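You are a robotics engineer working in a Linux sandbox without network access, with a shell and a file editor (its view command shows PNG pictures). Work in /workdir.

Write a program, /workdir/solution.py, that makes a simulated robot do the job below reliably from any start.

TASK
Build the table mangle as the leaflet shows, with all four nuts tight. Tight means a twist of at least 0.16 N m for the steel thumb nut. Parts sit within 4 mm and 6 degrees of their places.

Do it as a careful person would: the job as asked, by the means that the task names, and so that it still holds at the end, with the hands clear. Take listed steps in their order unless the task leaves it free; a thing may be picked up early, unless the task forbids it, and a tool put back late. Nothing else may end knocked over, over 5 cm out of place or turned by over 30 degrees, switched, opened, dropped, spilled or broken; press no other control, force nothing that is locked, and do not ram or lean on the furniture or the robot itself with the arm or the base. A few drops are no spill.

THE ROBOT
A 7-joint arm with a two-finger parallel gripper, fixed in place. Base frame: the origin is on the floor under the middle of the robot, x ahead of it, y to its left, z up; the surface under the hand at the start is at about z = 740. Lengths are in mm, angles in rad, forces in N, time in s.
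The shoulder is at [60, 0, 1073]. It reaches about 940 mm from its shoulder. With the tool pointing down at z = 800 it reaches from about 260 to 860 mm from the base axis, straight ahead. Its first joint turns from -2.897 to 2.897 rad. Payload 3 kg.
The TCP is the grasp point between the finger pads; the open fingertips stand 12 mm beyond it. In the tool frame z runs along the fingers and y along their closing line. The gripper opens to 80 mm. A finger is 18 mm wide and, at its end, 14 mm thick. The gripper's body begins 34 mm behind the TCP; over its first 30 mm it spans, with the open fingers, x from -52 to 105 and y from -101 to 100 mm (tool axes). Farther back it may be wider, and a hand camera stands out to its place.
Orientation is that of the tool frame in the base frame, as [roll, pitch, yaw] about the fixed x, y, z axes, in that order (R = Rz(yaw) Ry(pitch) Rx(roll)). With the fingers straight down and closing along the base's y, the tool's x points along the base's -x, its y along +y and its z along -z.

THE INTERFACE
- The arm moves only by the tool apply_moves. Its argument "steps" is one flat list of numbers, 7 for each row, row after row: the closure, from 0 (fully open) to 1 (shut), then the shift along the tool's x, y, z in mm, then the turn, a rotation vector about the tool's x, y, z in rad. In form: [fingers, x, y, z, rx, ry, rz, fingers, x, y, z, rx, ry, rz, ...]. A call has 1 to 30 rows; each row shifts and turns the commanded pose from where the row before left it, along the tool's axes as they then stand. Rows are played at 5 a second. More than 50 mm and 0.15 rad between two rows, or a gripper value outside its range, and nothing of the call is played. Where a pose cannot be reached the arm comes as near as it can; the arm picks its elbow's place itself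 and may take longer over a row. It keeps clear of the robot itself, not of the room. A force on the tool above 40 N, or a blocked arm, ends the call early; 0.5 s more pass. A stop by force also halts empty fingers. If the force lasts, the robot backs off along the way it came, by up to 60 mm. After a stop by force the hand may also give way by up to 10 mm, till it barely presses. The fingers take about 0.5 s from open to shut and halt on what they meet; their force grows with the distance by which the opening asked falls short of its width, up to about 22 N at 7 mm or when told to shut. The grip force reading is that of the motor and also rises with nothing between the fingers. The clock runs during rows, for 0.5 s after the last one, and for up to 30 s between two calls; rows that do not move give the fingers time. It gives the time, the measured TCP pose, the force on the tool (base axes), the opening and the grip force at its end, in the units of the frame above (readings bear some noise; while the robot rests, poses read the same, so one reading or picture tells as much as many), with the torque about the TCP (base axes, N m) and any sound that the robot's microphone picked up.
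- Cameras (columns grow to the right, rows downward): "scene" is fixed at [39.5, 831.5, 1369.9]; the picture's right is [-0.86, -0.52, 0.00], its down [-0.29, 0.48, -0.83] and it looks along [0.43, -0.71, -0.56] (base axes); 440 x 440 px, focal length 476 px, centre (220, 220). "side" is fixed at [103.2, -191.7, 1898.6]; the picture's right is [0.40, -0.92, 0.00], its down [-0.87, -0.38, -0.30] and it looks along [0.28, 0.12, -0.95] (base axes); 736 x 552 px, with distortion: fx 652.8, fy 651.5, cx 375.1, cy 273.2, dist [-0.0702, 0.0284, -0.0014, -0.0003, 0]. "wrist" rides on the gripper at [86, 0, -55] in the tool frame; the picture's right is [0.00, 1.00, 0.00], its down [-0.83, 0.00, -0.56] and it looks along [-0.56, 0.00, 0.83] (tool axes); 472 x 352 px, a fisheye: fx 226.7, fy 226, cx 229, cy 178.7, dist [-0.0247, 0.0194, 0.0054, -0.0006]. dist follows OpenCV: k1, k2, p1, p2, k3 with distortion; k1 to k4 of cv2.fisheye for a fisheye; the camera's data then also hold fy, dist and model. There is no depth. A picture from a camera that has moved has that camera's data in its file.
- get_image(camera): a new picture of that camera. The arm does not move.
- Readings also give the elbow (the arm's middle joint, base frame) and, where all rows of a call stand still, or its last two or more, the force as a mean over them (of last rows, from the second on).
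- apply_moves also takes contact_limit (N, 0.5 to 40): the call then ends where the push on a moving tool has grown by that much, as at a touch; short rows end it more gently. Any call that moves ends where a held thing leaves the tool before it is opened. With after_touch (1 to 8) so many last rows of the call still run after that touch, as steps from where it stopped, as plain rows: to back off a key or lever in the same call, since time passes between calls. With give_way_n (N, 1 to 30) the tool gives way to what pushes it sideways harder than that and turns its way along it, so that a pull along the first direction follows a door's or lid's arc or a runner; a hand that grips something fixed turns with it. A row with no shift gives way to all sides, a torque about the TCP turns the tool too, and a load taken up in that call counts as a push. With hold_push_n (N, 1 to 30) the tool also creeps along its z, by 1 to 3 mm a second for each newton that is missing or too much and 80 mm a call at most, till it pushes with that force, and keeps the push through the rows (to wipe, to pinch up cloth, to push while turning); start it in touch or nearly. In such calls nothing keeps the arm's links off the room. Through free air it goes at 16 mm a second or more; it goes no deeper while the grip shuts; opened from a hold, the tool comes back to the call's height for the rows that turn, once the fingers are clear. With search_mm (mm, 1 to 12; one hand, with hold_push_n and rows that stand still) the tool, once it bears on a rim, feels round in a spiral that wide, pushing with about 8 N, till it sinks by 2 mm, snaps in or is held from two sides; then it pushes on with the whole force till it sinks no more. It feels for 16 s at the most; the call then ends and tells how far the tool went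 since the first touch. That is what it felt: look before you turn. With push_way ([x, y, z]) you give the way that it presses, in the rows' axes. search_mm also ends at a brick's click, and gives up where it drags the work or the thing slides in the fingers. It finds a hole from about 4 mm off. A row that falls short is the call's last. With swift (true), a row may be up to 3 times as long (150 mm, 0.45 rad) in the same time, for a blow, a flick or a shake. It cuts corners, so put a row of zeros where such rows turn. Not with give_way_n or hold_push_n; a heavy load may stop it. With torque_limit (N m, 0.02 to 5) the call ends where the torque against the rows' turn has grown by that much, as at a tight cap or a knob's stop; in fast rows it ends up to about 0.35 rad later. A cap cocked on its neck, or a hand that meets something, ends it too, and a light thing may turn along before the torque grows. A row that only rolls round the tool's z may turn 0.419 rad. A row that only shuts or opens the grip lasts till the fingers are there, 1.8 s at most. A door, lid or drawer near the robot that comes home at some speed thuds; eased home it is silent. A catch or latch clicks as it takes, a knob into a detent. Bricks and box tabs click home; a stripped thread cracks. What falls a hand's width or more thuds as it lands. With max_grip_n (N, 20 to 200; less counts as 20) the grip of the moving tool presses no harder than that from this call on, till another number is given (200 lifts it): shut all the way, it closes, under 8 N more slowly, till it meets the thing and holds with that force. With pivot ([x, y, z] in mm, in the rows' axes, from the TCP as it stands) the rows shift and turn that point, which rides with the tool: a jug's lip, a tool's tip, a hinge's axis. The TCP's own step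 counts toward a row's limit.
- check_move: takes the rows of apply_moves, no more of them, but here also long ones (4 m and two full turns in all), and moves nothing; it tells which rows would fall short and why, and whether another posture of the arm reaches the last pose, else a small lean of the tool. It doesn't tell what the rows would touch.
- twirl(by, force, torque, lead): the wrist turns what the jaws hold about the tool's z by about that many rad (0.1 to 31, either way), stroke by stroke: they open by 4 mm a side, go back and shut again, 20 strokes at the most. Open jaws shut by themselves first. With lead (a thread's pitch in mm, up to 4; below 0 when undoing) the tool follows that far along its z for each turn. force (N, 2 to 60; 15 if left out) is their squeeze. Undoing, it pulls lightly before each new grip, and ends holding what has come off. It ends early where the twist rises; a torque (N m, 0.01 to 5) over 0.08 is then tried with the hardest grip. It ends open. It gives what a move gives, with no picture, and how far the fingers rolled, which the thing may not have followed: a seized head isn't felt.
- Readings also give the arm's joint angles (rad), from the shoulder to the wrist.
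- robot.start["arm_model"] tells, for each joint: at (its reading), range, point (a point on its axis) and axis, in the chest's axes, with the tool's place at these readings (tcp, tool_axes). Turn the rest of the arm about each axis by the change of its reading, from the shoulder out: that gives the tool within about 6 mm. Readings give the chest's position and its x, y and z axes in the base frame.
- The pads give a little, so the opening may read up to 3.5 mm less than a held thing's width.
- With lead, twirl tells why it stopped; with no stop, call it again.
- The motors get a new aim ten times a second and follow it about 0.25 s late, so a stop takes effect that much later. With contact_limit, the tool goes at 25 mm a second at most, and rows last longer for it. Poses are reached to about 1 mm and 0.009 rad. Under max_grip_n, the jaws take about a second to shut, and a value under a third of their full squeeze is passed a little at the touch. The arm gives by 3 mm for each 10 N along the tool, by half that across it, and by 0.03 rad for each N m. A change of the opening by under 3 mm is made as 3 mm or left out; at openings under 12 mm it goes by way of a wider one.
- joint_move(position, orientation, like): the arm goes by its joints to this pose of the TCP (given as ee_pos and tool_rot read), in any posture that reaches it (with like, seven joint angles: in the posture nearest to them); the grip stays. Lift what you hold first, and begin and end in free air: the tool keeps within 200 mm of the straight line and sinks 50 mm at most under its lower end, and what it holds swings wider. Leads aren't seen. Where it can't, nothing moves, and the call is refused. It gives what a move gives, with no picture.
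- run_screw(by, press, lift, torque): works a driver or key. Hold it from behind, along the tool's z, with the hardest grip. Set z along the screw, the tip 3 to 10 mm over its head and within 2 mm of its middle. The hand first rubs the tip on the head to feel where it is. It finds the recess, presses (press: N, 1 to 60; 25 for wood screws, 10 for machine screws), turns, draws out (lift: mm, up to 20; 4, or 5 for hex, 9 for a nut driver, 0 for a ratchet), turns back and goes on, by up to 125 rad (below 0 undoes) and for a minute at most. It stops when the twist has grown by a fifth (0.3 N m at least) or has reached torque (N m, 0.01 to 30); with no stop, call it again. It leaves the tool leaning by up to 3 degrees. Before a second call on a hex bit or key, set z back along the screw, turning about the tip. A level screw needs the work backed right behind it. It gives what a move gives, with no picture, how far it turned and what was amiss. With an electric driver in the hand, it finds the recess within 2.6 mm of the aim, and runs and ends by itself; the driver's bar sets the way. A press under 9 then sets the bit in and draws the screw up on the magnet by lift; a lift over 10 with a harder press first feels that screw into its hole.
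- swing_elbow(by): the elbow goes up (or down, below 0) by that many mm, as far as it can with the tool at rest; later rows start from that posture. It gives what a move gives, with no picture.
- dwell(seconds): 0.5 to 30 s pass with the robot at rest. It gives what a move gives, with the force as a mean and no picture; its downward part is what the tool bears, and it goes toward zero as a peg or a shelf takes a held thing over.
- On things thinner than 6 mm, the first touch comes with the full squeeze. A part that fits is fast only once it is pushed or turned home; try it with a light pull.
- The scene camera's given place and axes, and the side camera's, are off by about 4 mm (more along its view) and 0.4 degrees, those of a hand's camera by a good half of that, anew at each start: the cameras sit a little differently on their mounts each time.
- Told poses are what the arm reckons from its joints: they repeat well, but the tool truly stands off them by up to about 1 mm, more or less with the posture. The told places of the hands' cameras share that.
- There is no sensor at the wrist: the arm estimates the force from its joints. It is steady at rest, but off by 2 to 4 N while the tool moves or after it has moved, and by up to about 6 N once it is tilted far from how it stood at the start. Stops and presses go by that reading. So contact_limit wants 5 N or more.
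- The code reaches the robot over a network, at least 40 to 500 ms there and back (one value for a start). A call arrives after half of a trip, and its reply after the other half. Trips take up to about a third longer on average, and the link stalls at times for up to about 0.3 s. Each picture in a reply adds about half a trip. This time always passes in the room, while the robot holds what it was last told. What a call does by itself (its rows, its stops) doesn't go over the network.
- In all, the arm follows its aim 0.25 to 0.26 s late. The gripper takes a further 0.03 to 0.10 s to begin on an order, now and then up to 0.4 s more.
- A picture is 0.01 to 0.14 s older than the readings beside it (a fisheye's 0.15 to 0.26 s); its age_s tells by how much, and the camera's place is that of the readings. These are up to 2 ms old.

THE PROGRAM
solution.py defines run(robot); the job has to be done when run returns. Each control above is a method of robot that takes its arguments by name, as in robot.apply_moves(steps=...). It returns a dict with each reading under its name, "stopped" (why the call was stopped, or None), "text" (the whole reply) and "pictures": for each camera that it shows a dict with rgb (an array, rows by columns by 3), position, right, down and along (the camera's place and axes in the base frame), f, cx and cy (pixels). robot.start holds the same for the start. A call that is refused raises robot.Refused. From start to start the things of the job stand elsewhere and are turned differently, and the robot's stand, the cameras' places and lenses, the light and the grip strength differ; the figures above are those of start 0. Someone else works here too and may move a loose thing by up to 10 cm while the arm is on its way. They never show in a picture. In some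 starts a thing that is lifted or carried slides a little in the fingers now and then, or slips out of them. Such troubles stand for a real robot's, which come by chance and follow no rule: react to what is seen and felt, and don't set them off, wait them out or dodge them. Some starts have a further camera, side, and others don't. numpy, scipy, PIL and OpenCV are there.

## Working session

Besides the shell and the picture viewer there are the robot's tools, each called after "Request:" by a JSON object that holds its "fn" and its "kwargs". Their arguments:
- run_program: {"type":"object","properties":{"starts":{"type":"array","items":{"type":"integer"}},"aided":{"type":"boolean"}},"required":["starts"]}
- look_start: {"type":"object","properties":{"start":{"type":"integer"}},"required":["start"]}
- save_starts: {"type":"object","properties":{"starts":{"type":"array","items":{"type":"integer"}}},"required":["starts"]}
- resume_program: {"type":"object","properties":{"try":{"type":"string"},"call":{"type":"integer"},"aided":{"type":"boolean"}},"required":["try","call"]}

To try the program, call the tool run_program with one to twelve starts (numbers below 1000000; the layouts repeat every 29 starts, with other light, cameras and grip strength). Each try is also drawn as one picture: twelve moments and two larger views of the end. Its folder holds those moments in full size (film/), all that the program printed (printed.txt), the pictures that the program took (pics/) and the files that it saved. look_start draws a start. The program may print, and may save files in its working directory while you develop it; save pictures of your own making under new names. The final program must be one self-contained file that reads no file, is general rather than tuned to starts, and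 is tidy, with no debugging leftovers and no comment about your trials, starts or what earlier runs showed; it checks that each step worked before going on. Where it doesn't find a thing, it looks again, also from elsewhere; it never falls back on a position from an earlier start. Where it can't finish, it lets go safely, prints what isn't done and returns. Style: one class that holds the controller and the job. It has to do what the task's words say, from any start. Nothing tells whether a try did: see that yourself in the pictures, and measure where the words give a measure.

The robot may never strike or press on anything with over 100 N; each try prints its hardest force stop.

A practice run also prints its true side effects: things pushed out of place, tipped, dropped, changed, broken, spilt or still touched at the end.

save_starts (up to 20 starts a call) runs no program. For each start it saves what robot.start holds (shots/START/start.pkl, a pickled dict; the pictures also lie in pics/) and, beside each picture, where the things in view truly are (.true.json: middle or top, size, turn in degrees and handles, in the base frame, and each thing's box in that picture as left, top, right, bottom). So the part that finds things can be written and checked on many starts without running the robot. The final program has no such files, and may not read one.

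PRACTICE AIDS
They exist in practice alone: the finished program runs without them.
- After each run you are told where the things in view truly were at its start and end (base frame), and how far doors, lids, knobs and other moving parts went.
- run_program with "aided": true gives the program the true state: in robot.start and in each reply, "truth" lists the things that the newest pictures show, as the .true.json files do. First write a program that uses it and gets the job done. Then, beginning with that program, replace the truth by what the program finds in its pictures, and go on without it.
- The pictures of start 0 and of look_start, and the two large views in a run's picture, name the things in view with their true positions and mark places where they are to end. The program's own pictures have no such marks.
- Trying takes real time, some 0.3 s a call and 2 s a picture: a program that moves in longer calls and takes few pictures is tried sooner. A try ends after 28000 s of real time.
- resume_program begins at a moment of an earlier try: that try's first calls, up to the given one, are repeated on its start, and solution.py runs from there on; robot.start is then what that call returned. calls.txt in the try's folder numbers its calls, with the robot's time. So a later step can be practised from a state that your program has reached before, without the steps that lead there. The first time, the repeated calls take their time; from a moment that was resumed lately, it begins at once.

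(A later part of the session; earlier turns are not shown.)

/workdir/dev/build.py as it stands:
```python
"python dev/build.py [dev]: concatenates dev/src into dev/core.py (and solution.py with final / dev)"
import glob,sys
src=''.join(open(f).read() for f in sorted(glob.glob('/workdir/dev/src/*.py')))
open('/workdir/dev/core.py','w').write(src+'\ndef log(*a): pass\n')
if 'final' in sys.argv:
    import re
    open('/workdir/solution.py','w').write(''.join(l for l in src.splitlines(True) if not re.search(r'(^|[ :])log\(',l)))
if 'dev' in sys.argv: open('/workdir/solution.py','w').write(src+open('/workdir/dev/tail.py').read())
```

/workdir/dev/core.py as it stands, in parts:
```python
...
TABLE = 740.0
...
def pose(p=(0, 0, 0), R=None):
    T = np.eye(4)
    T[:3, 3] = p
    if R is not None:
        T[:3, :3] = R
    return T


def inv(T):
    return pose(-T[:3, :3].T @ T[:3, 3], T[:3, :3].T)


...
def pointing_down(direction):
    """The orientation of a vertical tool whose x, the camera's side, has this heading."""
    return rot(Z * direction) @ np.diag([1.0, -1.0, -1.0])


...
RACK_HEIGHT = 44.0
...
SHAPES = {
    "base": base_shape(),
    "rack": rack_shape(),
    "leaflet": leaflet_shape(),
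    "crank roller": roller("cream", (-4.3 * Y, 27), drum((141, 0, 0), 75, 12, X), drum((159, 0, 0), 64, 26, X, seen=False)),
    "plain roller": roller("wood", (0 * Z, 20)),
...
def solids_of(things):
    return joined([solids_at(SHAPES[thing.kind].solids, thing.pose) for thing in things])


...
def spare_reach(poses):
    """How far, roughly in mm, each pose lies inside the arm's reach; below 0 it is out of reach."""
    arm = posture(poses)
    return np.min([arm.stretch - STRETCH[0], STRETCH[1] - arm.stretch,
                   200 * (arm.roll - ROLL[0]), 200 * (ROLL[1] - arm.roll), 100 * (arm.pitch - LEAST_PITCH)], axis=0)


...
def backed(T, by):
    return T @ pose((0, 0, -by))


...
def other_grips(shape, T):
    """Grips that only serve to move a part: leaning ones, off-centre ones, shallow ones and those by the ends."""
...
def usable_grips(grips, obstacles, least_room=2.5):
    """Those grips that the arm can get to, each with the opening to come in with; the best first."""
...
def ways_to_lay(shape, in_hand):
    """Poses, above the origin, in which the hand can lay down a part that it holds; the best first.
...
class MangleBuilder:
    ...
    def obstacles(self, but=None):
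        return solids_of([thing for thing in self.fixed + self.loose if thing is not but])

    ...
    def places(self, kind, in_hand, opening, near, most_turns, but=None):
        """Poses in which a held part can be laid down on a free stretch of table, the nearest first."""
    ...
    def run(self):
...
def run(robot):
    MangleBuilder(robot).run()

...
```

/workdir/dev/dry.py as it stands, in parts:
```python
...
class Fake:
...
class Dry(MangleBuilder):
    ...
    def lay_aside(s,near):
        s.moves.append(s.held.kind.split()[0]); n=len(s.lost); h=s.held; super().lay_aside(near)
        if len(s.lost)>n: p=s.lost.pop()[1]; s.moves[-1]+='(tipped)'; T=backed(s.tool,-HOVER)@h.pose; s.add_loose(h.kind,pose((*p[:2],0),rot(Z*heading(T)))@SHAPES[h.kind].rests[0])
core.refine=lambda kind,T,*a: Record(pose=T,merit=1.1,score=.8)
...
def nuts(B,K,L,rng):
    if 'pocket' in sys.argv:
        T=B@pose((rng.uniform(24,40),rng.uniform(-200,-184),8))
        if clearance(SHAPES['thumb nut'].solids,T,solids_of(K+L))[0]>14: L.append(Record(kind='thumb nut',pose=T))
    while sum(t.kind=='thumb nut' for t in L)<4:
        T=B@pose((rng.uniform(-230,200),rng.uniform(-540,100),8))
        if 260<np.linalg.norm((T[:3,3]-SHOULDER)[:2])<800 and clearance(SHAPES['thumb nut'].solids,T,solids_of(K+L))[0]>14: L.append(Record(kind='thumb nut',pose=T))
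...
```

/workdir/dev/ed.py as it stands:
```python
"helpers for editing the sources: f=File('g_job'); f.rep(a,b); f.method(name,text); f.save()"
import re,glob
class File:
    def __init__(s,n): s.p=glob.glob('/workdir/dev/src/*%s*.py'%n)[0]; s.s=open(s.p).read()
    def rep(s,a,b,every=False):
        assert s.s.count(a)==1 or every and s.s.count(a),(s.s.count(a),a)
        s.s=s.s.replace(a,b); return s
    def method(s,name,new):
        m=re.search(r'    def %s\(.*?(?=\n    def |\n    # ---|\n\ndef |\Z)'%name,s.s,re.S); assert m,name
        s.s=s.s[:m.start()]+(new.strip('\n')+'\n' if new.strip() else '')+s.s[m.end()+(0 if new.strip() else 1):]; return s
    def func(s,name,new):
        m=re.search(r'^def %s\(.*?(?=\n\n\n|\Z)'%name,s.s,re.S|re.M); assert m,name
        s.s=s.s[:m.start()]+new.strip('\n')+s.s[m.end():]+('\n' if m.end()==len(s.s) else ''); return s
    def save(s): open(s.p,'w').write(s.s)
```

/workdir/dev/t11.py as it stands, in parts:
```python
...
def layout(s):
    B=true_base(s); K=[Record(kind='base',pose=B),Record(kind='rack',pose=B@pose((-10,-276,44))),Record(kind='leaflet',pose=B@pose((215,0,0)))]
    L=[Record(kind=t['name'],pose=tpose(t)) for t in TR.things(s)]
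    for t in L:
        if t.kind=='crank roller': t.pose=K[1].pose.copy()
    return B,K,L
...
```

```bash
cd /workdir; tail -3 /tmp/d1.txt | cut -c1-170; SEED=100 python dev/dry.py 10 -v | grep -v "hover\|base 0\|let go\|laid" | cut -c1-130 | head -60 | grep -v "STEP [0-8] \|TAKE [bcdp]"
```

```text
10 left 8 ['crank(tipped)', 'thumb', 'pressure', 'red', 'red'] rows 2031 calls 258 28s
11 left 0 ['black', 'drip', 'thumb'] rows 2933 calls 366 25s
12 left 0 ['black', 'pressure'] rows 2761 calls 353 20s
    CLEAR pressure pad 20 True
    CLEAR red buffer 6 True
    CLEAR red buffer 133 True
    CLEAR red buffer 138 True
    CLEAR thumb nut 0 False
    CLEAR thumb nut 36 True
    CLEAR thumb nut 9 True
    CLEAR thumb nut 0 False
    LAY crank roller [-10.  240.   37.5] [0. 0. 1.]
    TAKE thumb nut [  76.39 -218.58    8.  ] w 25.7 40 lean 15 cost 3.5
    LAY thumb nut [  90. -220.    8.] [0. 0. 1.]
    LAY pressure pad [150. 200.   7.] [0. 0. 1.]
    STEP 9 red buffer clock 432.8
    TAKE red buffer [-220.  475.    9.] w 19.6 34 lean 0 cost 0.0
    STEP 10 red buffer clock 467.70000000000005
    TAKE red buffer [-244.  191.    9.] w 19.6 34 lean 15 cost 3.0
    LAY red buffer [-210.   180.     8.8] [0. 0. 1.]
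    TAKE red buffer [-210.   180.     8.8] w 19.6 34 lean 0 cost 2.4
    STEP 11 red buffer clock 518.9000000000001
    TAKE red buffer [-211.  288.    9.] w 19.6 34 lean 15 cost 2.9
    LAY red buffer [-190.   260.     8.8] [0. 0. 1.]
    TAKE red buffer [-190.   260.     8.8] w 19.6 34 lean 0 cost 2.2
    STEP 12 red buffer clock 572.3
    SETBACK the red buffer cannot be taken up
    SETBACK no red buffer was found
    SETBACK no red buffer was found
    SETBACK no red buffer was found
    SETBACK no red buffer was found
    SETBACK no red buffer was found
    SETBACK no red buffer was found
    SETBACK no red buffer was found
    SETBACK no red buffer was found
    SETBACK no red buffer was found
Gave up: no red buffer was found.
Not built in: red buffer, brass bridge, brass bridge, thumb nut, thumb nut, thumb nut, thumb nut, feed board
10 left 8 ['crank(tipped)', 'thumb', 'pressure', 'red', 'red'] rows 2031 calls 258 29s
```

```bash
cd /workdir; cat > dev/t80.py <<'EOF'
import sys; sys.argv=['x']
from dry import *
class D(Dry):
    def fetch(s,kind):
        if len(s.left)==8:
            t=[t for t in s.loose if t.kind==kind][0]; sh=SHAPES[kind]; print((inv(s.base)@t.pose)[:3,3],t.pose[:3,3])
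            print([(o.kind,(inv(s.base)@o.pose)[:2,3].round()) for o in s.loose])
            for name,ob in (('fixed',solids_of(s.fixed)),('all',s.obstacles(t))):
                G=usable_grips(other_grips(sh,t.pose),ob); print(name,len(G),[round(g.cost,1) for g in G[:6]])
            for g in G[:4]:
                ih=inv(g.tool)@t.pose; print('  lean %.0f'%np.degrees(np.arccos(-g.tool[2,2])),'spare',spare_reach([g.tool,backed(g.tool,60)]),'lays',[(l.turns,round(l.cost,1)) for l in ways_to_lay(sh,ih)][:3],'place',next(s.places(kind,ih,g.opening,t.pose[:3,3],0,t),None) is not None)
            sys.exit()
        super().fetch(kind)
s=10; B,K,L=layout(s); nuts(B,K,L,np.random.default_rng(110))
r=Fake(B@pose((-20,0,300),pointing_down(np.pi))); j=D(r); j.B,j.K,j.L=B,[k for k in K if k.kind!='rack'],L; j.moves=[]; j.run()
EOF
python dev/t80.py | cut -c1-400
```

```text
[ 29. 169.   9.] [181. 523. 749.]
[('brass bridge', array([-102.,  342.])), ('brass bridge', array([-30., 491.])), ('red buffer', array([ 29., 169.])), ('feed board', array([-156.,  -90.])), ('thumb nut', array([-188., -255.])), ('thumb nut', array([128.,  -0.])), ('thumb nut', array([79., 70.])), ('thumb nut', array([  90., -220.]))]
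fixed 0 []
all 0 []
```

```bash
cd /workdir; cat > dev/e8.py <<'EOF'
import sys; sys.path.insert(0,'/workdir/dev')
from ed import File
f=File('g_job')
f.rep("""        if kind == "crank roller" and not tumbled and abs(T[2, 3] - TABLE - RACK_HEIGHT) < 4:
            self.fixed = [thing for thing in self.fixed if thing.kind != "rack"] + [Record(kind="rack", pose=self.loose[-1].pose)]
""","""        on_rack = kind == "crank roller" and abs(T[2, 3] - TABLE - RACK_HEIGHT) < 4
        if on_rack and all(thing.kind != "rack" for thing in self.fixed):
            self.fixed.append(Record(kind="rack", pose=self.loose[-1].pose))
""")
f.save()
EOF
python dev/e8.py; sed -i "s/@SHAPES\[h.kind\].rests\[0\])/@SHAPES[h.kind].rests[-('roller' in h.kind)])/" dev/dry.py; SEED=100 python dev/dry.py 10 13 14 | cut -c1-150; python dev/build.py dev; cp -r dev/src dev/bak/src039
```

```text
10 left 0 ['crank(tipped)', 'thumb', 'pressure', 'red', 'red', 'red', 'thumb', 'thumb'] rows 3232 calls 423 51s
13 left 0 ['brass', 'red', 'thumb'] rows 2941 calls 369 30s
14 left 0 ['cream', 'pressure', 'brass', 'thumb'] rows 2972 calls 375 24s
```

Request:
{"fn": "run_program", "kwargs": {"starts": [464,465,466,468,469,470,471,472,474,479,484,492]}}

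```text
start 464: the program ran to its end; ended at 1724 s after 676 calls; force stops 0; side effects: none; picture: runs/039_start464/film.png
truly, at the start (base frame, mm): black bearing middle [589.0, 192.0, 752.0], turned -75.0 degrees; black bearing middle [492.0, 327.0, 752.0], turned -17.0 degrees; cream bearing middle [396.0, 352.0, 760.0], turned 100.0 degrees; cream bearing middle [290.0, 344.0, 760.0], turned 75.0 degrees; pressure pad middle [494.0, 507.0, 747.0], turned -97.0 degrees; pressure pad middle [579.0, 405.0, 747.0], turned -86.0 degrees; brass bridge middle [371.0, 447.0, 745.0], turned 117.0 degrees; brass bridge middle [360.0, 263.0, 745.0], turned -12.0 degrees; red buffer middle [421.0, 209.0, 749.0], turned 2.0 degrees; red buffer middle [423.0, 265.0, 749.0], turned -19.0 degrees; red buffer middle [376.0, 12.0, 749.0], turned 0.0 degrees; red buffer middle [297.0, 240.0, 749.0], turned -108.0 degrees; crank roller middle [506.0, -276.0, 784.0], turned -90.0 degrees; plain roller middle [484.0, -386.0, 784.0], turned -90.0 degrees; drip pan middle [299.0, 116.0, 749.0], turned -87.0 degrees; feed board middle [365.0, -122.0, 747.0], turned -84.0 degrees
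truly, at the end (base frame, mm): black bearing middle [494.0, -110.0, 792.0], turned -90.0 degrees; black bearing middle [494.0, 110.0, 792.0], turned -90.0 degrees; cream bearing middle [495.0, 110.0, 825.0], turned 90.0 degrees; cream bearing middle [494.0, -110.0, 825.0], turned -90.0 degrees; pressure pad middle [493.0, -110.0, 852.0], turned -90.0 degrees; pressure pad middle [494.0, 111.0, 852.0], turned -90.0 degrees; brass bridge middle [493.0, -111.0, 882.0], turned 90.0 degrees; brass bridge middle [493.0, 110.0, 882.0], turned -91.0 degrees; red buffer middle [469.0, -110.0, 868.0], turned -67.0 degrees; red buffer middle [520.0, 110.0, 868.0], turned -69.0 degrees; red buffer middle [520.0, -109.0, 868.0], turned -17.0 degrees; red buffer middle [468.0, 111.0, 868.0], turned -178.0 degrees; crank roller middle [494.0, -23.0, 798.0], turned 180.0 degrees; plain roller middle [495.0, 2.0, 838.0], turned 0.0 degrees; drip pan middle [495.0, 0.0, 761.0], turned -90.0 degrees; feed board middle [439.0, -1.0, 809.0], turned 90.0 degrees
calls | 676 | real 1667 cpu 95 | [673] Done

start 465: the program ran to its end; ended at 2117 s after 730 calls; force stops 0; side effects: none; picture: runs/039_start465/film.png
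truly, at the start (base frame, mm): black bearing middle [440.0, -441.0, 752.0], turned -17.0 degrees; black bearing middle [621.0, -286.0, 752.0], turned -157.0 degrees; cream bearing middle [522.0, -390.0, 760.0], turned -94.0 degrees; cream bearing middle [498.0, -65.0, 760.0], turned 123.0 degrees; pressure pad middle [797.0, -99.0, 747.0], turned 85.0 degrees; pressure pad middle [643.0, -47.0, 747.0], turned 162.0 degrees; brass bridge middle [456.0, -141.0, 745.0], turned 47.0 degrees; brass bridge middle [414.0, -16.0, 745.0], turned -160.0 degrees; red buffer middle [588.0, 47.0, 749.0], turned -51.0 degrees; red buffer middle [528.0, -202.0, 749.0], turned 60.0 degrees; red buffer middle [515.0, -305.0, 749.0], turned -116.0 degrees; red buffer middle [675.0, 25.0, 749.0], turned -146.0 degrees; crank roller middle [162.0, -553.0, 784.0], turned -135.0 degrees; plain roller middle [69.0, -615.0, 784.0], turned -135.0 degrees; drip pan middle [317.0, -126.0, 749.0], turned -140.0 degrees; feed board middle [174.0, -342.0, 747.0], turned 69.0 degrees
truly, at the end (base frame, mm): black bearing middle [272.0, -428.0, 792.0], turned 45.0 degrees; black bearing middle [427.0, -272.0, 792.0], turned -134.0 degrees; cream bearing middle [272.0, -428.0, 825.0], turned -135.0 degrees; cream bearing middle [427.0, -272.0, 825.0], turned 45.0 degrees; pressure pad middle [426.0, -271.0, 852.0], turned 45.0 degrees; pressure pad middle [271.0, -427.0, 852.0], turned 45.0 degrees; brass bridge middle [271.0, -427.0, 882.0], turned 45.0 degrees; brass bridge middle [427.0, -271.0, 882.0], turned -135.0 degrees; red buffer middle [408.0, -253.0, 868.0], turned -121.0 degrees; red buffer middle [290.0, -445.0, 868.0], turned 0.0 degrees; red buffer middle [252.0, -409.0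, 868.0], turned 149.0 degrees; red buffer middle [445.0, -290.0, 868.0], turned 143.0 degrees; crank roller middle [333.0, -366.0, 798.0], turned 135.0 degrees; plain roller middle [350.0, -350.0, 838.0], turned -45.0 degrees; drip pan middle [349.0, -349.0, 761.0], turned -135.0 degrees; feed board middle [310.0, -311.0, 809.0], turned -135.0 degrees
calls | 730 | real 1909 cpu 102 | [727] Done

start 466: the program ran to its end; ended at 1745 s after 647 calls; force stops 0; side effects: none; picture: runs/039_start466/film.png
truly, at the start (base frame, mm): black bearing middle [715.0, 325.0, 752.0], turned -113.0 degrees; black bearing middle [397.0, 429.0, 752.0], turned 148.0 degrees; cream bearing middle [751.0, 73.0, 760.0], turned 34.0 degrees; cream bearing middle [503.0, 386.0, 760.0], turned 113.0 degrees; pressure pad middle [591.0, 307.0, 747.0], turned 41.0 degrees; pressure pad middle [780.0, 417.0, 747.0], turned -120.0 degrees; brass bridge middle [461.0, 581.0, 745.0], turned 6.0 degrees; brass bridge middle [467.0, 504.0, 745.0], turned -102.0 degrees; red buffer middle [569.0, 468.0, 749.0], turned 173.0 degrees; red buffer middle [398.0, 560.0, 749.0], turned 22.0 degrees; red buffer middle [381.0, 307.0, 749.0], turned 23.0 degrees; red buffer middle [516.0, 256.0, 749.0], turned 162.0 degrees; crank roller middle [606.0, -226.0, 784.0], turned -90.0 degrees; plain roller middle [584.0, -336.0, 784.0], turned -90.0 degrees; drip pan middle [435.0, 187.0, 749.0], turned -73.0 degrees; feed board middle [406.0, -34.0, 747.0], turned 100.0 degrees
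truly, at the end (base frame, mm): black bearing middle [594.0, -60.0, 792.0], turned -90.0 degrees; black bearing middle [594.0, 160.0, 792.0], turned 90.0 degrees; cream bearing middle [594.0, -60.0, 825.0], turned 90.0 degrees; cream bearing middle [595.0, 160.0, 825.0], turned 90.0 degrees; pressure pad middle [593.0, 160.0, 852.0], turned -90.0 degrees; pressure pad middle [593.0, -60.0, 852.0], turned -90.0 degrees; brass bridge middle [594.0, 161.0, 882.0], turned -90.0 degrees; brass bridge middle [594.0, -60.0, 882.0], turned -90.0 degrees; red buffer middle [568.0, 160.0, 868.0], turned 111.0 degrees; red buffer middle [619.0, 160.0, 868.0], turned -64.0 degrees; red buffer middle [568.0, -60.0, 868.0], turned -41.0 degrees; red buffer middle [619.0, -60.0, 868.0], turned 86.0 degrees; crank roller middle [594.0, 27.0, 798.0], turned 180.0 degrees; plain roller middle [595.0, 51.0, 838.0], turned 0.0 degrees; drip pan middle [594.0, 51.0, 761.0], turned -90.0 degrees; feed board middle [538.0, 51.0, 809.0], turned 90.0 degrees
calls | 647 | real 1679 cpu 90 | [644] Done

start 468: the program ran to its end; ended at 2036 s after 713 calls; force stops 0; side effects: none; picture: runs/039_start468/film.png
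truly, at the start (base frame, mm): black bearing middle [679.0, 74.0, 752.0], turned 20.0 degrees; black bearing middle [557.0, 322.0, 752.0], turned 23.0 degrees; cream bearing middle [640.0, 296.0, 760.0], turned -38.0 degrees; cream bearing middle [526.0, 495.0, 760.0], turned -103.0 degrees; pressure pad middle [340.0, 569.0, 747.0], turned 105.0 degrees; pressure pad middle [708.0, 456.0, 747.0], turned -31.0 degrees; brass bridge middle [435.0, 387.0, 745.0], turned -111.0 degrees; brass bridge middle [412.0, 548.0, 745.0], turned -179.0 degrees; red buffer middle [615.0, 408.0, 749.0], turned -31.0 degrees; red buffer middle [562.0, 573.0, 749.0], turned 121.0 degrees; red buffer middle [405.0, 127.0, 749.0], turned -91.0 degrees; red buffer middle [333.0, 386.0, 749.0], turned -124.0 degrees; crank roller middle [556.0, -176.0, 784.0], turned -90.0 degrees; plain roller middle [534.0, -286.0, 784.0], turned -90.0 degrees; drip pan middle [382.0, 277.0, 749.0], turned -9.0 degrees; feed board middle [413.0, -23.0, 747.0], turned 111.0 degrees
truly, at the end (base frame, mm): black bearing middle [544.0, 211.0, 792.0], turned -90.0 degrees; black bearing middle [543.0, -10.0, 792.0], turned -90.0 degrees; cream bearing middle [544.0, -10.0, 825.0], turned -90.0 degrees; cream bearing middle [545.0, 210.0, 825.0], turned -90.0 degrees; pressure pad middle [544.0, 210.0, 852.0], turned 90.0 degrees; pressure pad middle [544.0, -10.0, 852.0], turned -90.0 degrees; brass bridge middle [544.0, -9.0, 882.0], turned -90.0 degrees; brass bridge middle [544.0, 210.0, 882.0], turned 90.0 degrees; red buffer middle [570.0, 210.0, 868.0], turned -85.0 degrees; red buffer middle [571.0, -9.0, 868.0], turned 49.0 degrees; red buffer middle [518.0, -9.0, 868.0], turned -115.0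 degrees; red buffer middle [518.0, 210.0, 868.0], turned 158.0 degrees; crank roller middle [544.0, 77.0, 798.0], turned 180.0 degrees; plain roller middle [545.0, 100.0, 838.0], turned 0.0 degrees; drip pan middle [545.0, 100.0, 761.0], turned 90.0 degrees; feed board middle [488.0, 99.0, 809.0], turned -90.0 degrees
calls | 713 | real 1924 cpu 94 | [710] Done

start 469: the program ran to its end; ended at 1788 s after 647 calls; force stops 0; side effects: none; picture: runs/039_start469/film.png
truly, at the start (base frame, mm): black bearing middle [213.0, 743.0, 752.0], turned -176.0 degrees; black bearing middle [40.0, 463.0, 752.0], turned 75.0 degrees; cream bearing middle [131.0, 658.0, 760.0], turned 19.0 degrees; cream bearing middle [350.0, 638.0, 760.0], turned -167.0 degrees; pressure pad middle [3.0, 730.0, 747.0], turned -64.0 degrees; pressure pad middle [149.0, 818.0, 747.0], turned 26.0 degrees; brass bridge middle [-86.0, 674.0, 745.0], turned -15.0 degrees; brass bridge middle [78.0, 594.0, 745.0], turned 76.0 degrees; red buffer middle [206.0, 370.0, 749.0], turned -46.0 degrees; red buffer middle [184.0, 293.0, 749.0], turned 150.0 degrees; red buffer middle [12.0, 550.0, 749.0], turned -81.0 degrees; red buffer middle [136.0, 440.0, 749.0], turned 142.0 degrees; crank roller middle [553.0, 233.0, 784.0], turned -45.0 degrees; plain roller middle [615.0, 140.0, 784.0], turned -45.0 degrees; drip pan middle [185.0, 556.0, 749.0], turned -134.0 degrees; feed board middle [299.0, 228.0, 747.0], turned -69.0 degrees
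truly, at the end (base frame, mm): black bearing middle [271.0, 498.0, 792.0], turned 135.0 degrees; black bearing middle [427.0, 342.0, 792.0], turned -44.0 degrees; cream bearing middle [271.0, 498.0, 825.0], turned -45.0 degrees; cream bearing middle [427.0, 343.0, 825.0], turned 135.0 degrees; pressure pad middle [272.0, 498.0, 852.0], turned 135.0 degrees; pressure pad middle [427.0, 342.0, 852.0], turned -45.0 degrees; brass bridge middle [272.0, 498.0, 882.0], turned -45.0 degrees; brass bridge middle [426.0, 342.0, 882.0], turned -45.0 degrees; red buffer middle [291.0, 517.0, 868.0], turned -101.0 degrees; red buffer middle [446.0, 361.0, 868.0], turned 106.0 degrees; red buffer middle [254.0, 480.0, 868.0], turned -156.0 degrees; red buffer middle [408.0, 324.0, 868.0], turned 95.0 degrees; crank roller middle [365.0, 404.0, 798.0], turned -135.0 degrees; plain roller middle [349.0, 421.0, 838.0], turned 45.0 degrees; drip pan middle [349.0, 421.0, 761.0], turned -45.0 degrees; feed board middle [310.0, 381.0, 809.0], turned -45.0 degrees
calls | 647 | real 1713 cpu 79 | [644] Done

start 470: the program ran to its end; ended at 2017 s after 718 calls; force stops 0; side effects: none; picture: runs/039_start470/film.png
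truly, at the start (base frame, mm): black bearing middle [32.0, 745.0, 752.0], turned 40.0 degrees; black bearing middle [242.0, 490.0, 752.0], turned -26.0 degrees; cream bearing middle [363.0, 528.0, 760.0], turned 82.0 degrees; cream bearing middle [81.0, 462.0, 760.0], turned 51.0 degrees; pressure pad middle [89.0, 612.0, 747.0], turned -107.0 degrees; pressure pad middle [-57.0, 711.0, 747.0], turned -73.0 degrees; brass bridge middle [288.0, 624.0, 745.0], turned 25.0 degrees; brass bridge middle [166.0, 807.0, 745.0], turned 65.0 degrees; red buffer middle [235.0, 572.0, 749.0], turned -57.0 degrees; red buffer middle [-36.0, 560.0, 749.0], turned 59.0 degrees; red buffer middle [148.0, 639.0, 749.0], turned 97.0 degrees; red buffer middle [60.0, 397.0, 749.0], turned -93.0 degrees; crank roller middle [588.0, 198.0, 784.0], turned -45.0 degrees; plain roller middle [651.0, 105.0, 784.0], turned -45.0 degrees; drip pan middle [205.0, 345.0, 749.0], turned -48.0 degrees; feed board middle [322.0, 178.0, 747.0], turned -36.0 degrees
truly, at the end (base frame, mm): black bearing middle [463.0, 307.0, 792.0], turned -45.0 degrees; black bearing middle [307.0, 463.0, 792.0], turned 135.0 degrees; cream bearing middle [307.0, 463.0, 825.0], turned 135.0 degrees; cream bearing middle [463.0, 306.0, 825.0], turned -45.0 degrees; pressure pad middle [306.0, 463.0, 852.0], turned 135.0 degrees; pressure pad middle [463.0, 306.0, 852.0], turned 135.0 degrees; brass bridge middle [306.0, 463.0, 882.0], turned -45.0 degrees; brass bridge middle [462.0, 307.0, 882.0], turned -45.0 degrees; red buffer middle [481.0, 326.0, 868.0], turned -113.0 degrees; red buffer middle [289.0, 445.0, 868.0], turned -22.0 degrees; red buffer middle [325.0, 481.0, 868.0], turned 40.0 degrees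; red buffer middle [444.0, 288.0, 868.0], turned -156.0 degrees; crank roller middle [401.0, 369.0, 798.0], turned -135.0 degrees; plain roller middle [387.0, 384.0, 838.0], turned 45.0 degrees; drip pan middle [385.0, 384.0, 761.0], turned -45.0 degrees; feed board middle [346.0, 345.0, 809.0], turned -45.0 degrees
calls | 718 | real 1828 cpu 110 | [715] Done

start 471: the program ran to its end; ended at 1905 s after 692 calls; force stops 0; side effects: none; picture: runs/039_start471/film.png
truly, at the start (base frame, mm): black bearing middle [588.0, 540.0, 752.0], turned -136.0 degrees; black bearing middle [332.0, 649.0, 752.0], turned -11.0 degrees; cream bearing middle [172.0, 456.0, 760.0], turned 19.0 degrees; cream bearing middle [481.0, 577.0, 760.0], turned -6.0 degrees; pressure pad middle [59.0, 538.0, 747.0], turned -146.0 degrees; pressure pad middle [413.0, 632.0, 747.0], turned 130.0 degrees; brass bridge middle [184.0, 609.0, 745.0], turned -174.0 degrees; brass bridge middle [249.0, 373.0, 745.0], turned 35.0 degrees; red buffer middle [285.0, 303.0, 749.0], turned 134.0 degrees; red buffer middle [141.0, 728.0, 749.0], turned -114.0 degrees; red buffer middle [264.0, 667.0, 749.0], turned 96.0 degrees; red buffer middle [133.0, 667.0, 749.0], turned -93.0 degrees; crank roller middle [694.0, 233.0, 784.0], turned -45.0 degrees; plain roller middle [757.0, 140.0, 784.0], turned -45.0 degrees; drip pan middle [330.0, 408.0, 749.0], turned -58.0 degrees; feed board middle [420.0, 196.0, 747.0], turned -43.0 degrees
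truly, at the end (base frame, mm): black bearing middle [568.0, 342.0, 792.0], turned 135.0 degrees; black bearing middle [414.0, 498.0, 792.0], turned -46.0 degrees; cream bearing middle [413.0, 499.0, 825.0], turned -45.0 degrees; cream bearing middle [569.0, 342.0, 825.0], turned -45.0 degrees; pressure pad middle [413.0, 497.0, 852.0], turned 135.0 degrees; pressure pad middle [569.0, 342.0, 852.0], turned 135.0 degrees; brass bridge middle [413.0, 497.0, 882.0], turned 135.0 degrees; brass bridge middle [568.0, 342.0, 882.0], turned -45.0 degrees; red buffer middle [550.0, 324.0, 868.0], turned 102.0 degrees; red buffer middle [395.0, 479.0, 868.0], turned -176.0 degrees; red buffer middle [431.0, 516.0, 868.0], turned 43.0 degrees; red buffer middle [587.0, 361.0, 868.0], turned -158.0 degrees; crank roller middle [507.0, 404.0, 798.0], turned -135.0 degrees; plain roller middle [491.0, 421.0, 838.0], turned 45.0 degrees; drip pan middle [491.0, 421.0, 761.0], turned 135.0 degrees; feed board middle [452.0, 380.0, 809.0], turned -45.0 degrees
calls | 692 | real 1773 cpu 82 | [689] Done

start 472: the program ran to its end; ended at 2032 s after 652 calls; force stops 0; side effects: none; picture: runs/039_start472/film.png
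truly, at the start (base frame, mm): black bearing middle [648.0, -185.0, 752.0], turned -176.0 degrees; black bearing middle [486.0, -428.0, 752.0], turned 173.0 degrees; cream bearing middle [516.0, -99.0, 760.0], turned -125.0 degrees; cream bearing middle [546.0, 43.0, 760.0], turned 156.0 degrees; pressure pad middle [575.0, -284.0, 747.0], turned -76.0 degrees; pressure pad middle [717.0, 62.0, 747.0], turned -110.0 degrees; brass bridge middle [623.0, 129.0, 745.0], turned 99.0 degrees; brass bridge middle [685.0, -317.0, 745.0], turned 79.0 degrees; red buffer middle [535.0, 133.0, 749.0], turned 165.0 degrees; red buffer middle [564.0, -64.0, 749.0], turned -76.0 degrees; red buffer middle [527.0, -179.0, 749.0], turned -129.0 degrees; red buffer middle [680.0, -96.0, 749.0], turned 66.0 degrees; crank roller middle [198.0, -518.0, 784.0], turned -135.0 degrees; plain roller middle [105.0, -580.0, 784.0], turned -135.0 degrees; drip pan middle [355.0, -128.0, 749.0], turned -133.0 degrees; feed board middle [183.0, -242.0, 747.0], turned -151.0 degrees
truly, at the end (base frame, mm): black bearing middle [306.0, -392.0, 792.0], turned 45.0 degrees; black bearing middle [462.0, -237.0, 792.0], turned -135.0 degrees; cream bearing middle [307.0, -392.0, 825.0], turned -135.0 degrees; cream bearing middle [463.0, -236.0, 825.0], turned 45.0 degrees; pressure pad middle [307.0, -392.0, 852.0], turned -135.0 degrees; pressure pad middle [462.0, -236.0, 852.0], turned -135.0 degrees; brass bridge middle [461.0, -236.0, 882.0], turned 45.0 degrees; brass bridge middle [306.0, -392.0, 882.0], turned 45.0 degrees; red buffer middle [444.0, -218.0, 868.0], turned 76.0 degrees; red buffer middle [480.0, -255.0, 868.0], turned -140.0 degrees; red buffer middle [325.0,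 -410.0, 868.0], turned -67.0 degrees; red buffer middle [288.0, -373.0, 868.0], turned 16.0 degrees; crank roller middle [369.0, -330.0, 798.0], turned 135.0 degrees; plain roller middle [385.0, -314.0, 838.0], turned -45.0 degrees; drip pan middle [386.0, -314.0, 761.0], turned -135.0 degrees; feed board middle [345.0, -275.0, 809.0], turned -135.0 degrees
calls | 652 | real 2008 cpu 83 | [649] Done

start 474: the program ran to its end; ended at 2077 s after 721 calls; force stops 0; side effects: none; picture: runs/039_start474/film.png
truly, at the start (base frame, mm): black bearing middle [119.0, 514.0, 752.0], turned 152.0 degrees; black bearing middle [-151.0, 594.0, 752.0], turned 126.0 degrees; cream bearing middle [146.0, 326.0, 760.0], turned -18.0 degrees; cream bearing middle [-11.0, 483.0, 760.0], turned 47.0 degrees; pressure pad middle [223.0, 610.0, 747.0], turned -4.0 degrees; pressure pad middle [14.0, 672.0, 747.0], turned -97.0 degrees; brass bridge middle [8.0, 392.0, 745.0], turned 88.0 degrees; brass bridge middle [-141.0, 464.0, 745.0], turned 24.0 degrees; red buffer middle [181.0, 523.0, 749.0], turned -93.0 degrees; red buffer middle [-125.0, 274.0, 749.0], turned -173.0 degrees; red buffer middle [159.0, 250.0, 749.0], turned -103.0 degrees; red buffer middle [62.0, 283.0, 749.0], turned -163.0 degrees; crank roller middle [626.0, 506.0, 784.0], turned 0.0 degrees; plain roller middle [736.0, 484.0, 784.0], turned 0.0 degrees; drip pan middle [262.0, 324.0, 749.0], turned 101.0 degrees; feed board middle [440.0, 338.0, 747.0], turned -175.0 degrees
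truly, at the end (base frame, mm): black bearing middle [240.0, 494.0, 792.0], turned 180.0 degrees; black bearing middle [460.0, 494.0, 792.0], turned 0.0 degrees; cream bearing middle [461.0, 494.0, 825.0], turned 0.0 degrees; cream bearing middle [241.0, 494.0, 825.0], turned 0.0 degrees; pressure pad middle [461.0, 493.0, 852.0], turned 180.0 degrees; pressure pad middle [241.0, 494.0, 852.0], turned 180.0 degrees; brass bridge middle [460.0, 493.0, 882.0], turned 0.0 degrees; brass bridge middle [241.0, 494.0, 882.0], turned 0.0 degrees; red buffer middle [240.0, 520.0, 868.0], turned 22.0 degrees; red buffer middle [241.0, 468.0, 868.0], turned 149.0 degrees; red buffer middle [460.0, 467.0, 868.0], turned -93.0 degrees; red buffer middle [460.0, 520.0, 868.0], turned -180.0 degrees; crank roller middle [373.0, 494.0, 798.0], turned -90.0 degrees; plain roller middle [351.0, 495.0, 838.0], turned -90.0 degrees; drip pan middle [350.0, 494.0, 761.0], turned 0.0 degrees; feed board middle [349.0, 439.0, 809.0], turned 0.0 degrees
calls | 721 | real 2032 cpu 123 | [718] Done

start 479: the program ran to its end; ended at 1794 s after 694 calls; force stops 0; side effects: none; picture: runs/039_start479/film.png
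truly, at the start (base frame, mm): black bearing middle [553.0, 411.0, 752.0], turned -72.0 degrees; black bearing middle [186.0, 663.0, 752.0], turned -9.0 degrees; cream bearing middle [54.0, 504.0, 760.0], turned 52.0 degrees; cream bearing middle [164.0, 393.0, 760.0], turned 147.0 degrees; pressure pad middle [363.0, 777.0, 747.0], turned -152.0 degrees; pressure pad middle [232.0, 470.0, 747.0], turned 46.0 degrees; brass bridge middle [122.0, 605.0, 745.0], turned 76.0 degrees; brass bridge middle [-59.0, 559.0, 745.0], turned -120.0 degrees; red buffer middle [165.0, 538.0, 749.0], turned 112.0 degrees; red buffer middle [57.0, 390.0, 749.0], turned 14.0 degrees; red buffer middle [282.0, 531.0, 749.0], turned 78.0 degrees; red buffer middle [447.0, 554.0, 749.0], turned 17.0 degrees; crank roller middle [659.0, 127.0, 784.0], turned -45.0 degrees; plain roller middle [721.0, 34.0, 784.0], turned -45.0 degrees; drip pan middle [269.0, 273.0, 749.0], turned -26.0 degrees; feed board middle [417.0, 121.0, 747.0], turned -37.0 degrees
truly, at the end (base frame, mm): black bearing middle [533.0, 235.0, 792.0], turned -45.0 degrees; black bearing middle [377.0, 392.0, 792.0], turned -45.0 degrees; cream bearing middle [378.0, 392.0, 825.0], turned -45.0 degrees; cream bearing middle [534.0, 236.0, 825.0], turned 135.0 degrees; pressure pad middle [533.0, 236.0, 852.0], turned 135.0 degrees; pressure pad middle [378.0, 392.0, 852.0], turned -45.0 degrees; brass bridge middle [533.0, 236.0, 882.0], turned -46.0 degrees; brass bridge middle [377.0, 391.0, 882.0], turned 135.0 degrees; red buffer middle [395.0, 410.0, 868.0], turned 60.0 degrees; red buffer middle [359.0, 374.0, 868.0], turned -58.0 degrees; red buffer middle [552.0, 254.0, 868.0], turned 33.0 degrees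; red buffer middle [515.0, 218.0, 868.0], turned -18.0 degrees; crank roller middle [472.0, 296.0, 798.0], turned -135.0 degrees; plain roller middle [456.0, 315.0, 838.0], turned 45.0 degrees; drip pan middle [455.0, 315.0, 761.0], turned -45.0 degrees; feed board middle [417.0, 274.0, 809.0], turned 135.0 degrees
calls | 694 | real 1803 cpu 99 | [691] Done

start 484: the program ran to its end; ended at 1831 s after 711 calls; force stops 0; side effects: none; picture: runs/039_start484/film.png
truly, at the start (base frame, mm): black bearing middle [318.0, 571.0, 752.0], turned -18.0 degrees; black bearing middle [118.0, 599.0, 752.0], turned 86.0 degrees; cream bearing middle [356.0, 758.0, 760.0], turned 12.0 degrees; cream bearing middle [114.0, 776.0, 760.0], turned 92.0 degrees; pressure pad middle [28.0, 689.0, 747.0], turned 122.0 degrees; pressure pad middle [272.0, 789.0, 747.0], turned -52.0 degrees; brass bridge middle [185.0, 653.0, 745.0], turned 23.0 degrees; brass bridge middle [193.0, 527.0, 745.0], turned 54.0 degrees; red buffer middle [319.0, 428.0, 749.0], turned -36.0 degrees; red buffer middle [481.0, 337.0, 749.0], turned 174.0 degrees; red buffer middle [416.0, 694.0, 749.0], turned 76.0 degrees; red buffer middle [293.0, 467.0, 749.0], turned -78.0 degrees; crank roller middle [730.0, 269.0, 784.0], turned -45.0 degrees; plain roller middle [792.0, 175.0, 784.0], turned -45.0 degrees; drip pan middle [385.0, 309.0, 749.0], turned -42.0 degrees; feed board middle [587.0, 258.0, 747.0], turned 48.0 degrees
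truly, at the end (base frame, mm): black bearing middle [448.0, 534.0, 792.0], turned -45.0 degrees; black bearing middle [604.0, 378.0, 792.0], turned -45.0 degrees; cream bearing middle [603.0, 378.0, 825.0], turned -45.0 degrees; cream bearing middle [449.0, 534.0, 825.0], turned -45.0 degrees; pressure pad middle [448.0, 533.0, 852.0], turned 135.0 degrees; pressure pad middle [604.0, 377.0, 852.0], turned -45.0 degrees; brass bridge middle [448.0, 533.0, 882.0], turned -45.0 degrees; brass bridge middle [603.0, 377.0, 882.0], turned -45.0 degrees; red buffer middle [467.0, 551.0, 868.0], turned -74.0 degrees; red buffer middle [622.0, 396.0, 868.0], turned -138.0 degrees; red buffer middle [586.0, 360.0, 868.0], turned 24.0 degrees; red buffer middle [430.0, 515.0, 868.0], turned -115.0 degrees; crank roller middle [542.0, 439.0, 798.0], turned -135.0 degrees; plain roller middle [526.0, 456.0, 838.0], turned 45.0 degrees; drip pan middle [527.0, 455.0, 761.0], turned -45.0 degrees; feed board middle [487.0, 416.0, 809.0], turned 135.0 degrees
calls | 711 | real 1806 cpu 87 | [708] Done

start 492: the program ran to its end; ended at 1929 s after 690 calls; force stops 0; side effects: none; picture: runs/039_start492/film.png
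truly, at the start (base frame, mm): black bearing middle [718.0, -65.0, 752.0], turned 135.0 degrees; black bearing middle [692.0, -250.0, 752.0], turned -104.0 degrees; cream bearing middle [626.0, -340.0, 760.0], turned -98.0 degrees; cream bearing middle [572.0, -453.0, 760.0], turned -37.0 degrees; pressure pad middle [833.0, -130.0, 747.0], turned -138.0 degrees; pressure pad middle [826.0, -255.0, 747.0], turned -113.0 degrees; brass bridge middle [510.0, -240.0, 745.0], turned 80.0 degrees; brass bridge middle [583.0, -64.0, 745.0], turned 75.0 degrees; red buffer middle [480.0, -66.0, 749.0], turned 63.0 degrees; red buffer middle [557.0, -195.0, 749.0], turned -119.0 degrees; red buffer middle [662.0, -125.0, 749.0], turned -59.0 degrees; red buffer middle [599.0, -158.0, 749.0], turned -157.0 degrees; crank roller middle [233.0, -624.0, 784.0], turned -135.0 degrees; plain roller middle [140.0, -686.0, 784.0], turned -135.0 degrees; drip pan middle [420.0, -180.0, 749.0], turned -145.0 degrees; feed board middle [255.0, -367.0, 747.0], turned -129.0 degrees
truly, at the end (base frame, mm): black bearing middle [342.0, -498.0, 792.0], turned 45.0 degrees; black bearing middle [498.0, -342.0, 792.0], turned -135.0 degrees; cream bearing middle [498.0, -342.0, 825.0], turned -135.0 degrees; cream bearing middle [342.0, -499.0, 825.0], turned -135.0 degrees; pressure pad middle [498.0, -342.0, 852.0], turned -135.0 degrees; pressure pad middle [342.0, -498.0, 852.0], turned -135.0 degrees; brass bridge middle [341.0, -498.0, 882.0], turned 45.0 degrees; brass bridge middle [498.0, -341.0, 882.0], turned 45.0 degrees; red buffer middle [324.0, -480.0, 868.0], turned 1.0 degrees; red buffer middle [361.0, -516.0, 868.0], turned 171.0 degrees; red buffer middle [479.0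, -324.0, 868.0], turned -113.0 degrees; red buffer middle [516.0, -360.0, 868.0], turned 156.0 degrees; crank roller middle [404.0, -436.0, 798.0], turned 135.0 degrees; plain roller middle [421.0, -420.0, 838.0], turned -45.0 degrees; drip pan middle [420.0, -421.0, 761.0], turned -135.0 degrees; feed board middle [380.0, -381.0, 809.0], turned -135.0 degrees
calls | 690 | real 1813 cpu 110 | [687] Done
```

```bash
cd /workdir; for r in runs/039*; do echo "$r: $(awk '/STEP 19/{f=1} f&&/twirl/{s=$0; sub(/.*rolled: /,"",s); sub(/'"'"'.*/,"",s); printf "%s%s ", s, ($0~/torque asked/?"T":"-")}' $r/log.txt) | heights $(grep 'nut height' $r/log.txt | awk '{printf "%.1f ",$NF}') | heard: $(grep -o "heard[^']*" $r/log.txt | sort | uniq -c | tr '\n' ' ')"; awk '/STEP/{k=$3" "$4" "$5} /SETBACK/{print "     ",$1,k,substr($0,index($0,"SETBACK")+8,60)}' $r/log.txt | uniq -f1 -c; done; ls runs/039_start464/pics | tail -3
```

```text
runs/039_start464: 0.855T 0.681T 0.925T 0.017T  | heights -0.2 -0.6 2.1 2.5  | heard: 
      1       [319] 8 pressure pad the pressure pad is not where it was
runs/039_start465: 3.229T 4.8T 0.838T 3.334T  | heights 3.5 1.8 3.8 2.6  | heard: 
      1       [133] 2 drip pan stopped in row 5: the held thing left the tool; the commande
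runs/039_start466: 1.972T 3.107T 0.855T 2.827T  | heights 1.6 2.5 0.7 3.5  | heard: 
runs/039_start468: 0.017T 0.017T 0.925T 0.925T  | heights 2.6 3.7 1.7 1.8  | heard: 
      1       [386] 10 red buffer the red buffer is not where it was
runs/039_start469: 2.88T 1.78T 0.681T 2.496T  | heights 1.0 2.7 0.1 2.0  | heard: 
      1       [59] 0 black bearing the black bearing is not where it was
runs/039_start470: 3.246T 0.681T 0.035T 0.942T  | heights 0.8 0.6 0.5 2.0  | heard: 
      1       [609] 18 thumb nut stopped in row 5: the held thing left the tool; the commande
runs/039_start471: 3.211T 1.1T 3.072T 3.403T  | heights 1.6 0.2 1.5 0.7  | heard: 
runs/039_start472: 2.461T 14.137- 15.708- 4.992T 2.356T 11.816T  | heights 1.4 3.2 3.3 2.8  | heard: 
runs/039_start474: 0.925T 0.035T 0.035T 3.438T  | heights 1.8 1.3 0.2 4.1  | heard: 
runs/039_start479: 0.681T 0.681T 0.035T 3.56T  | heights -1.1 0.4 2.8 1.6  | heard: 
runs/039_start484: 0.681T 0.017T 2.513T 3.176T  | heights 1.5 0.6 3.1 1.4  | heard: 
      1       [216] 5 cream bearing stopped in row 5: the held thing left the tool; the commande
      1       [370] 8 pressure pad stopped in row 5: the held thing left the tool; the commande
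runs/039_start492: 4.189T 3.735T 0.035T 2.705T  | heights 1.3 2.3 -0.3 1.4  | heard: 
722_wrist.png
733_wrist.json
733_wrist.png
```

```bash
cd /workdir; cat > dev/ends.py <<'EOF'
import sys,cv2,numpy as np,glob
ims=[]
for r in sys.argv[1:]:
    f=sorted(glob.glob(r+'/pics/*wrist.png'))[-1]; im=cv2.imread(f)[20:270,36:436].copy(); cv2.putText(im,r.split('start')[1],(5,20),0,.7,(255,255,255),2); ims.append(im)
while len(ims)%4: ims.append(ims[0]*0)
cv2.imwrite('/tmp/a.png',np.vstack([np.hstack(ims[i:i+4]) for i in range(0,len(ims),4)]))
EOF
python dev/ends.py runs/039*
```

```text
(no output)
```

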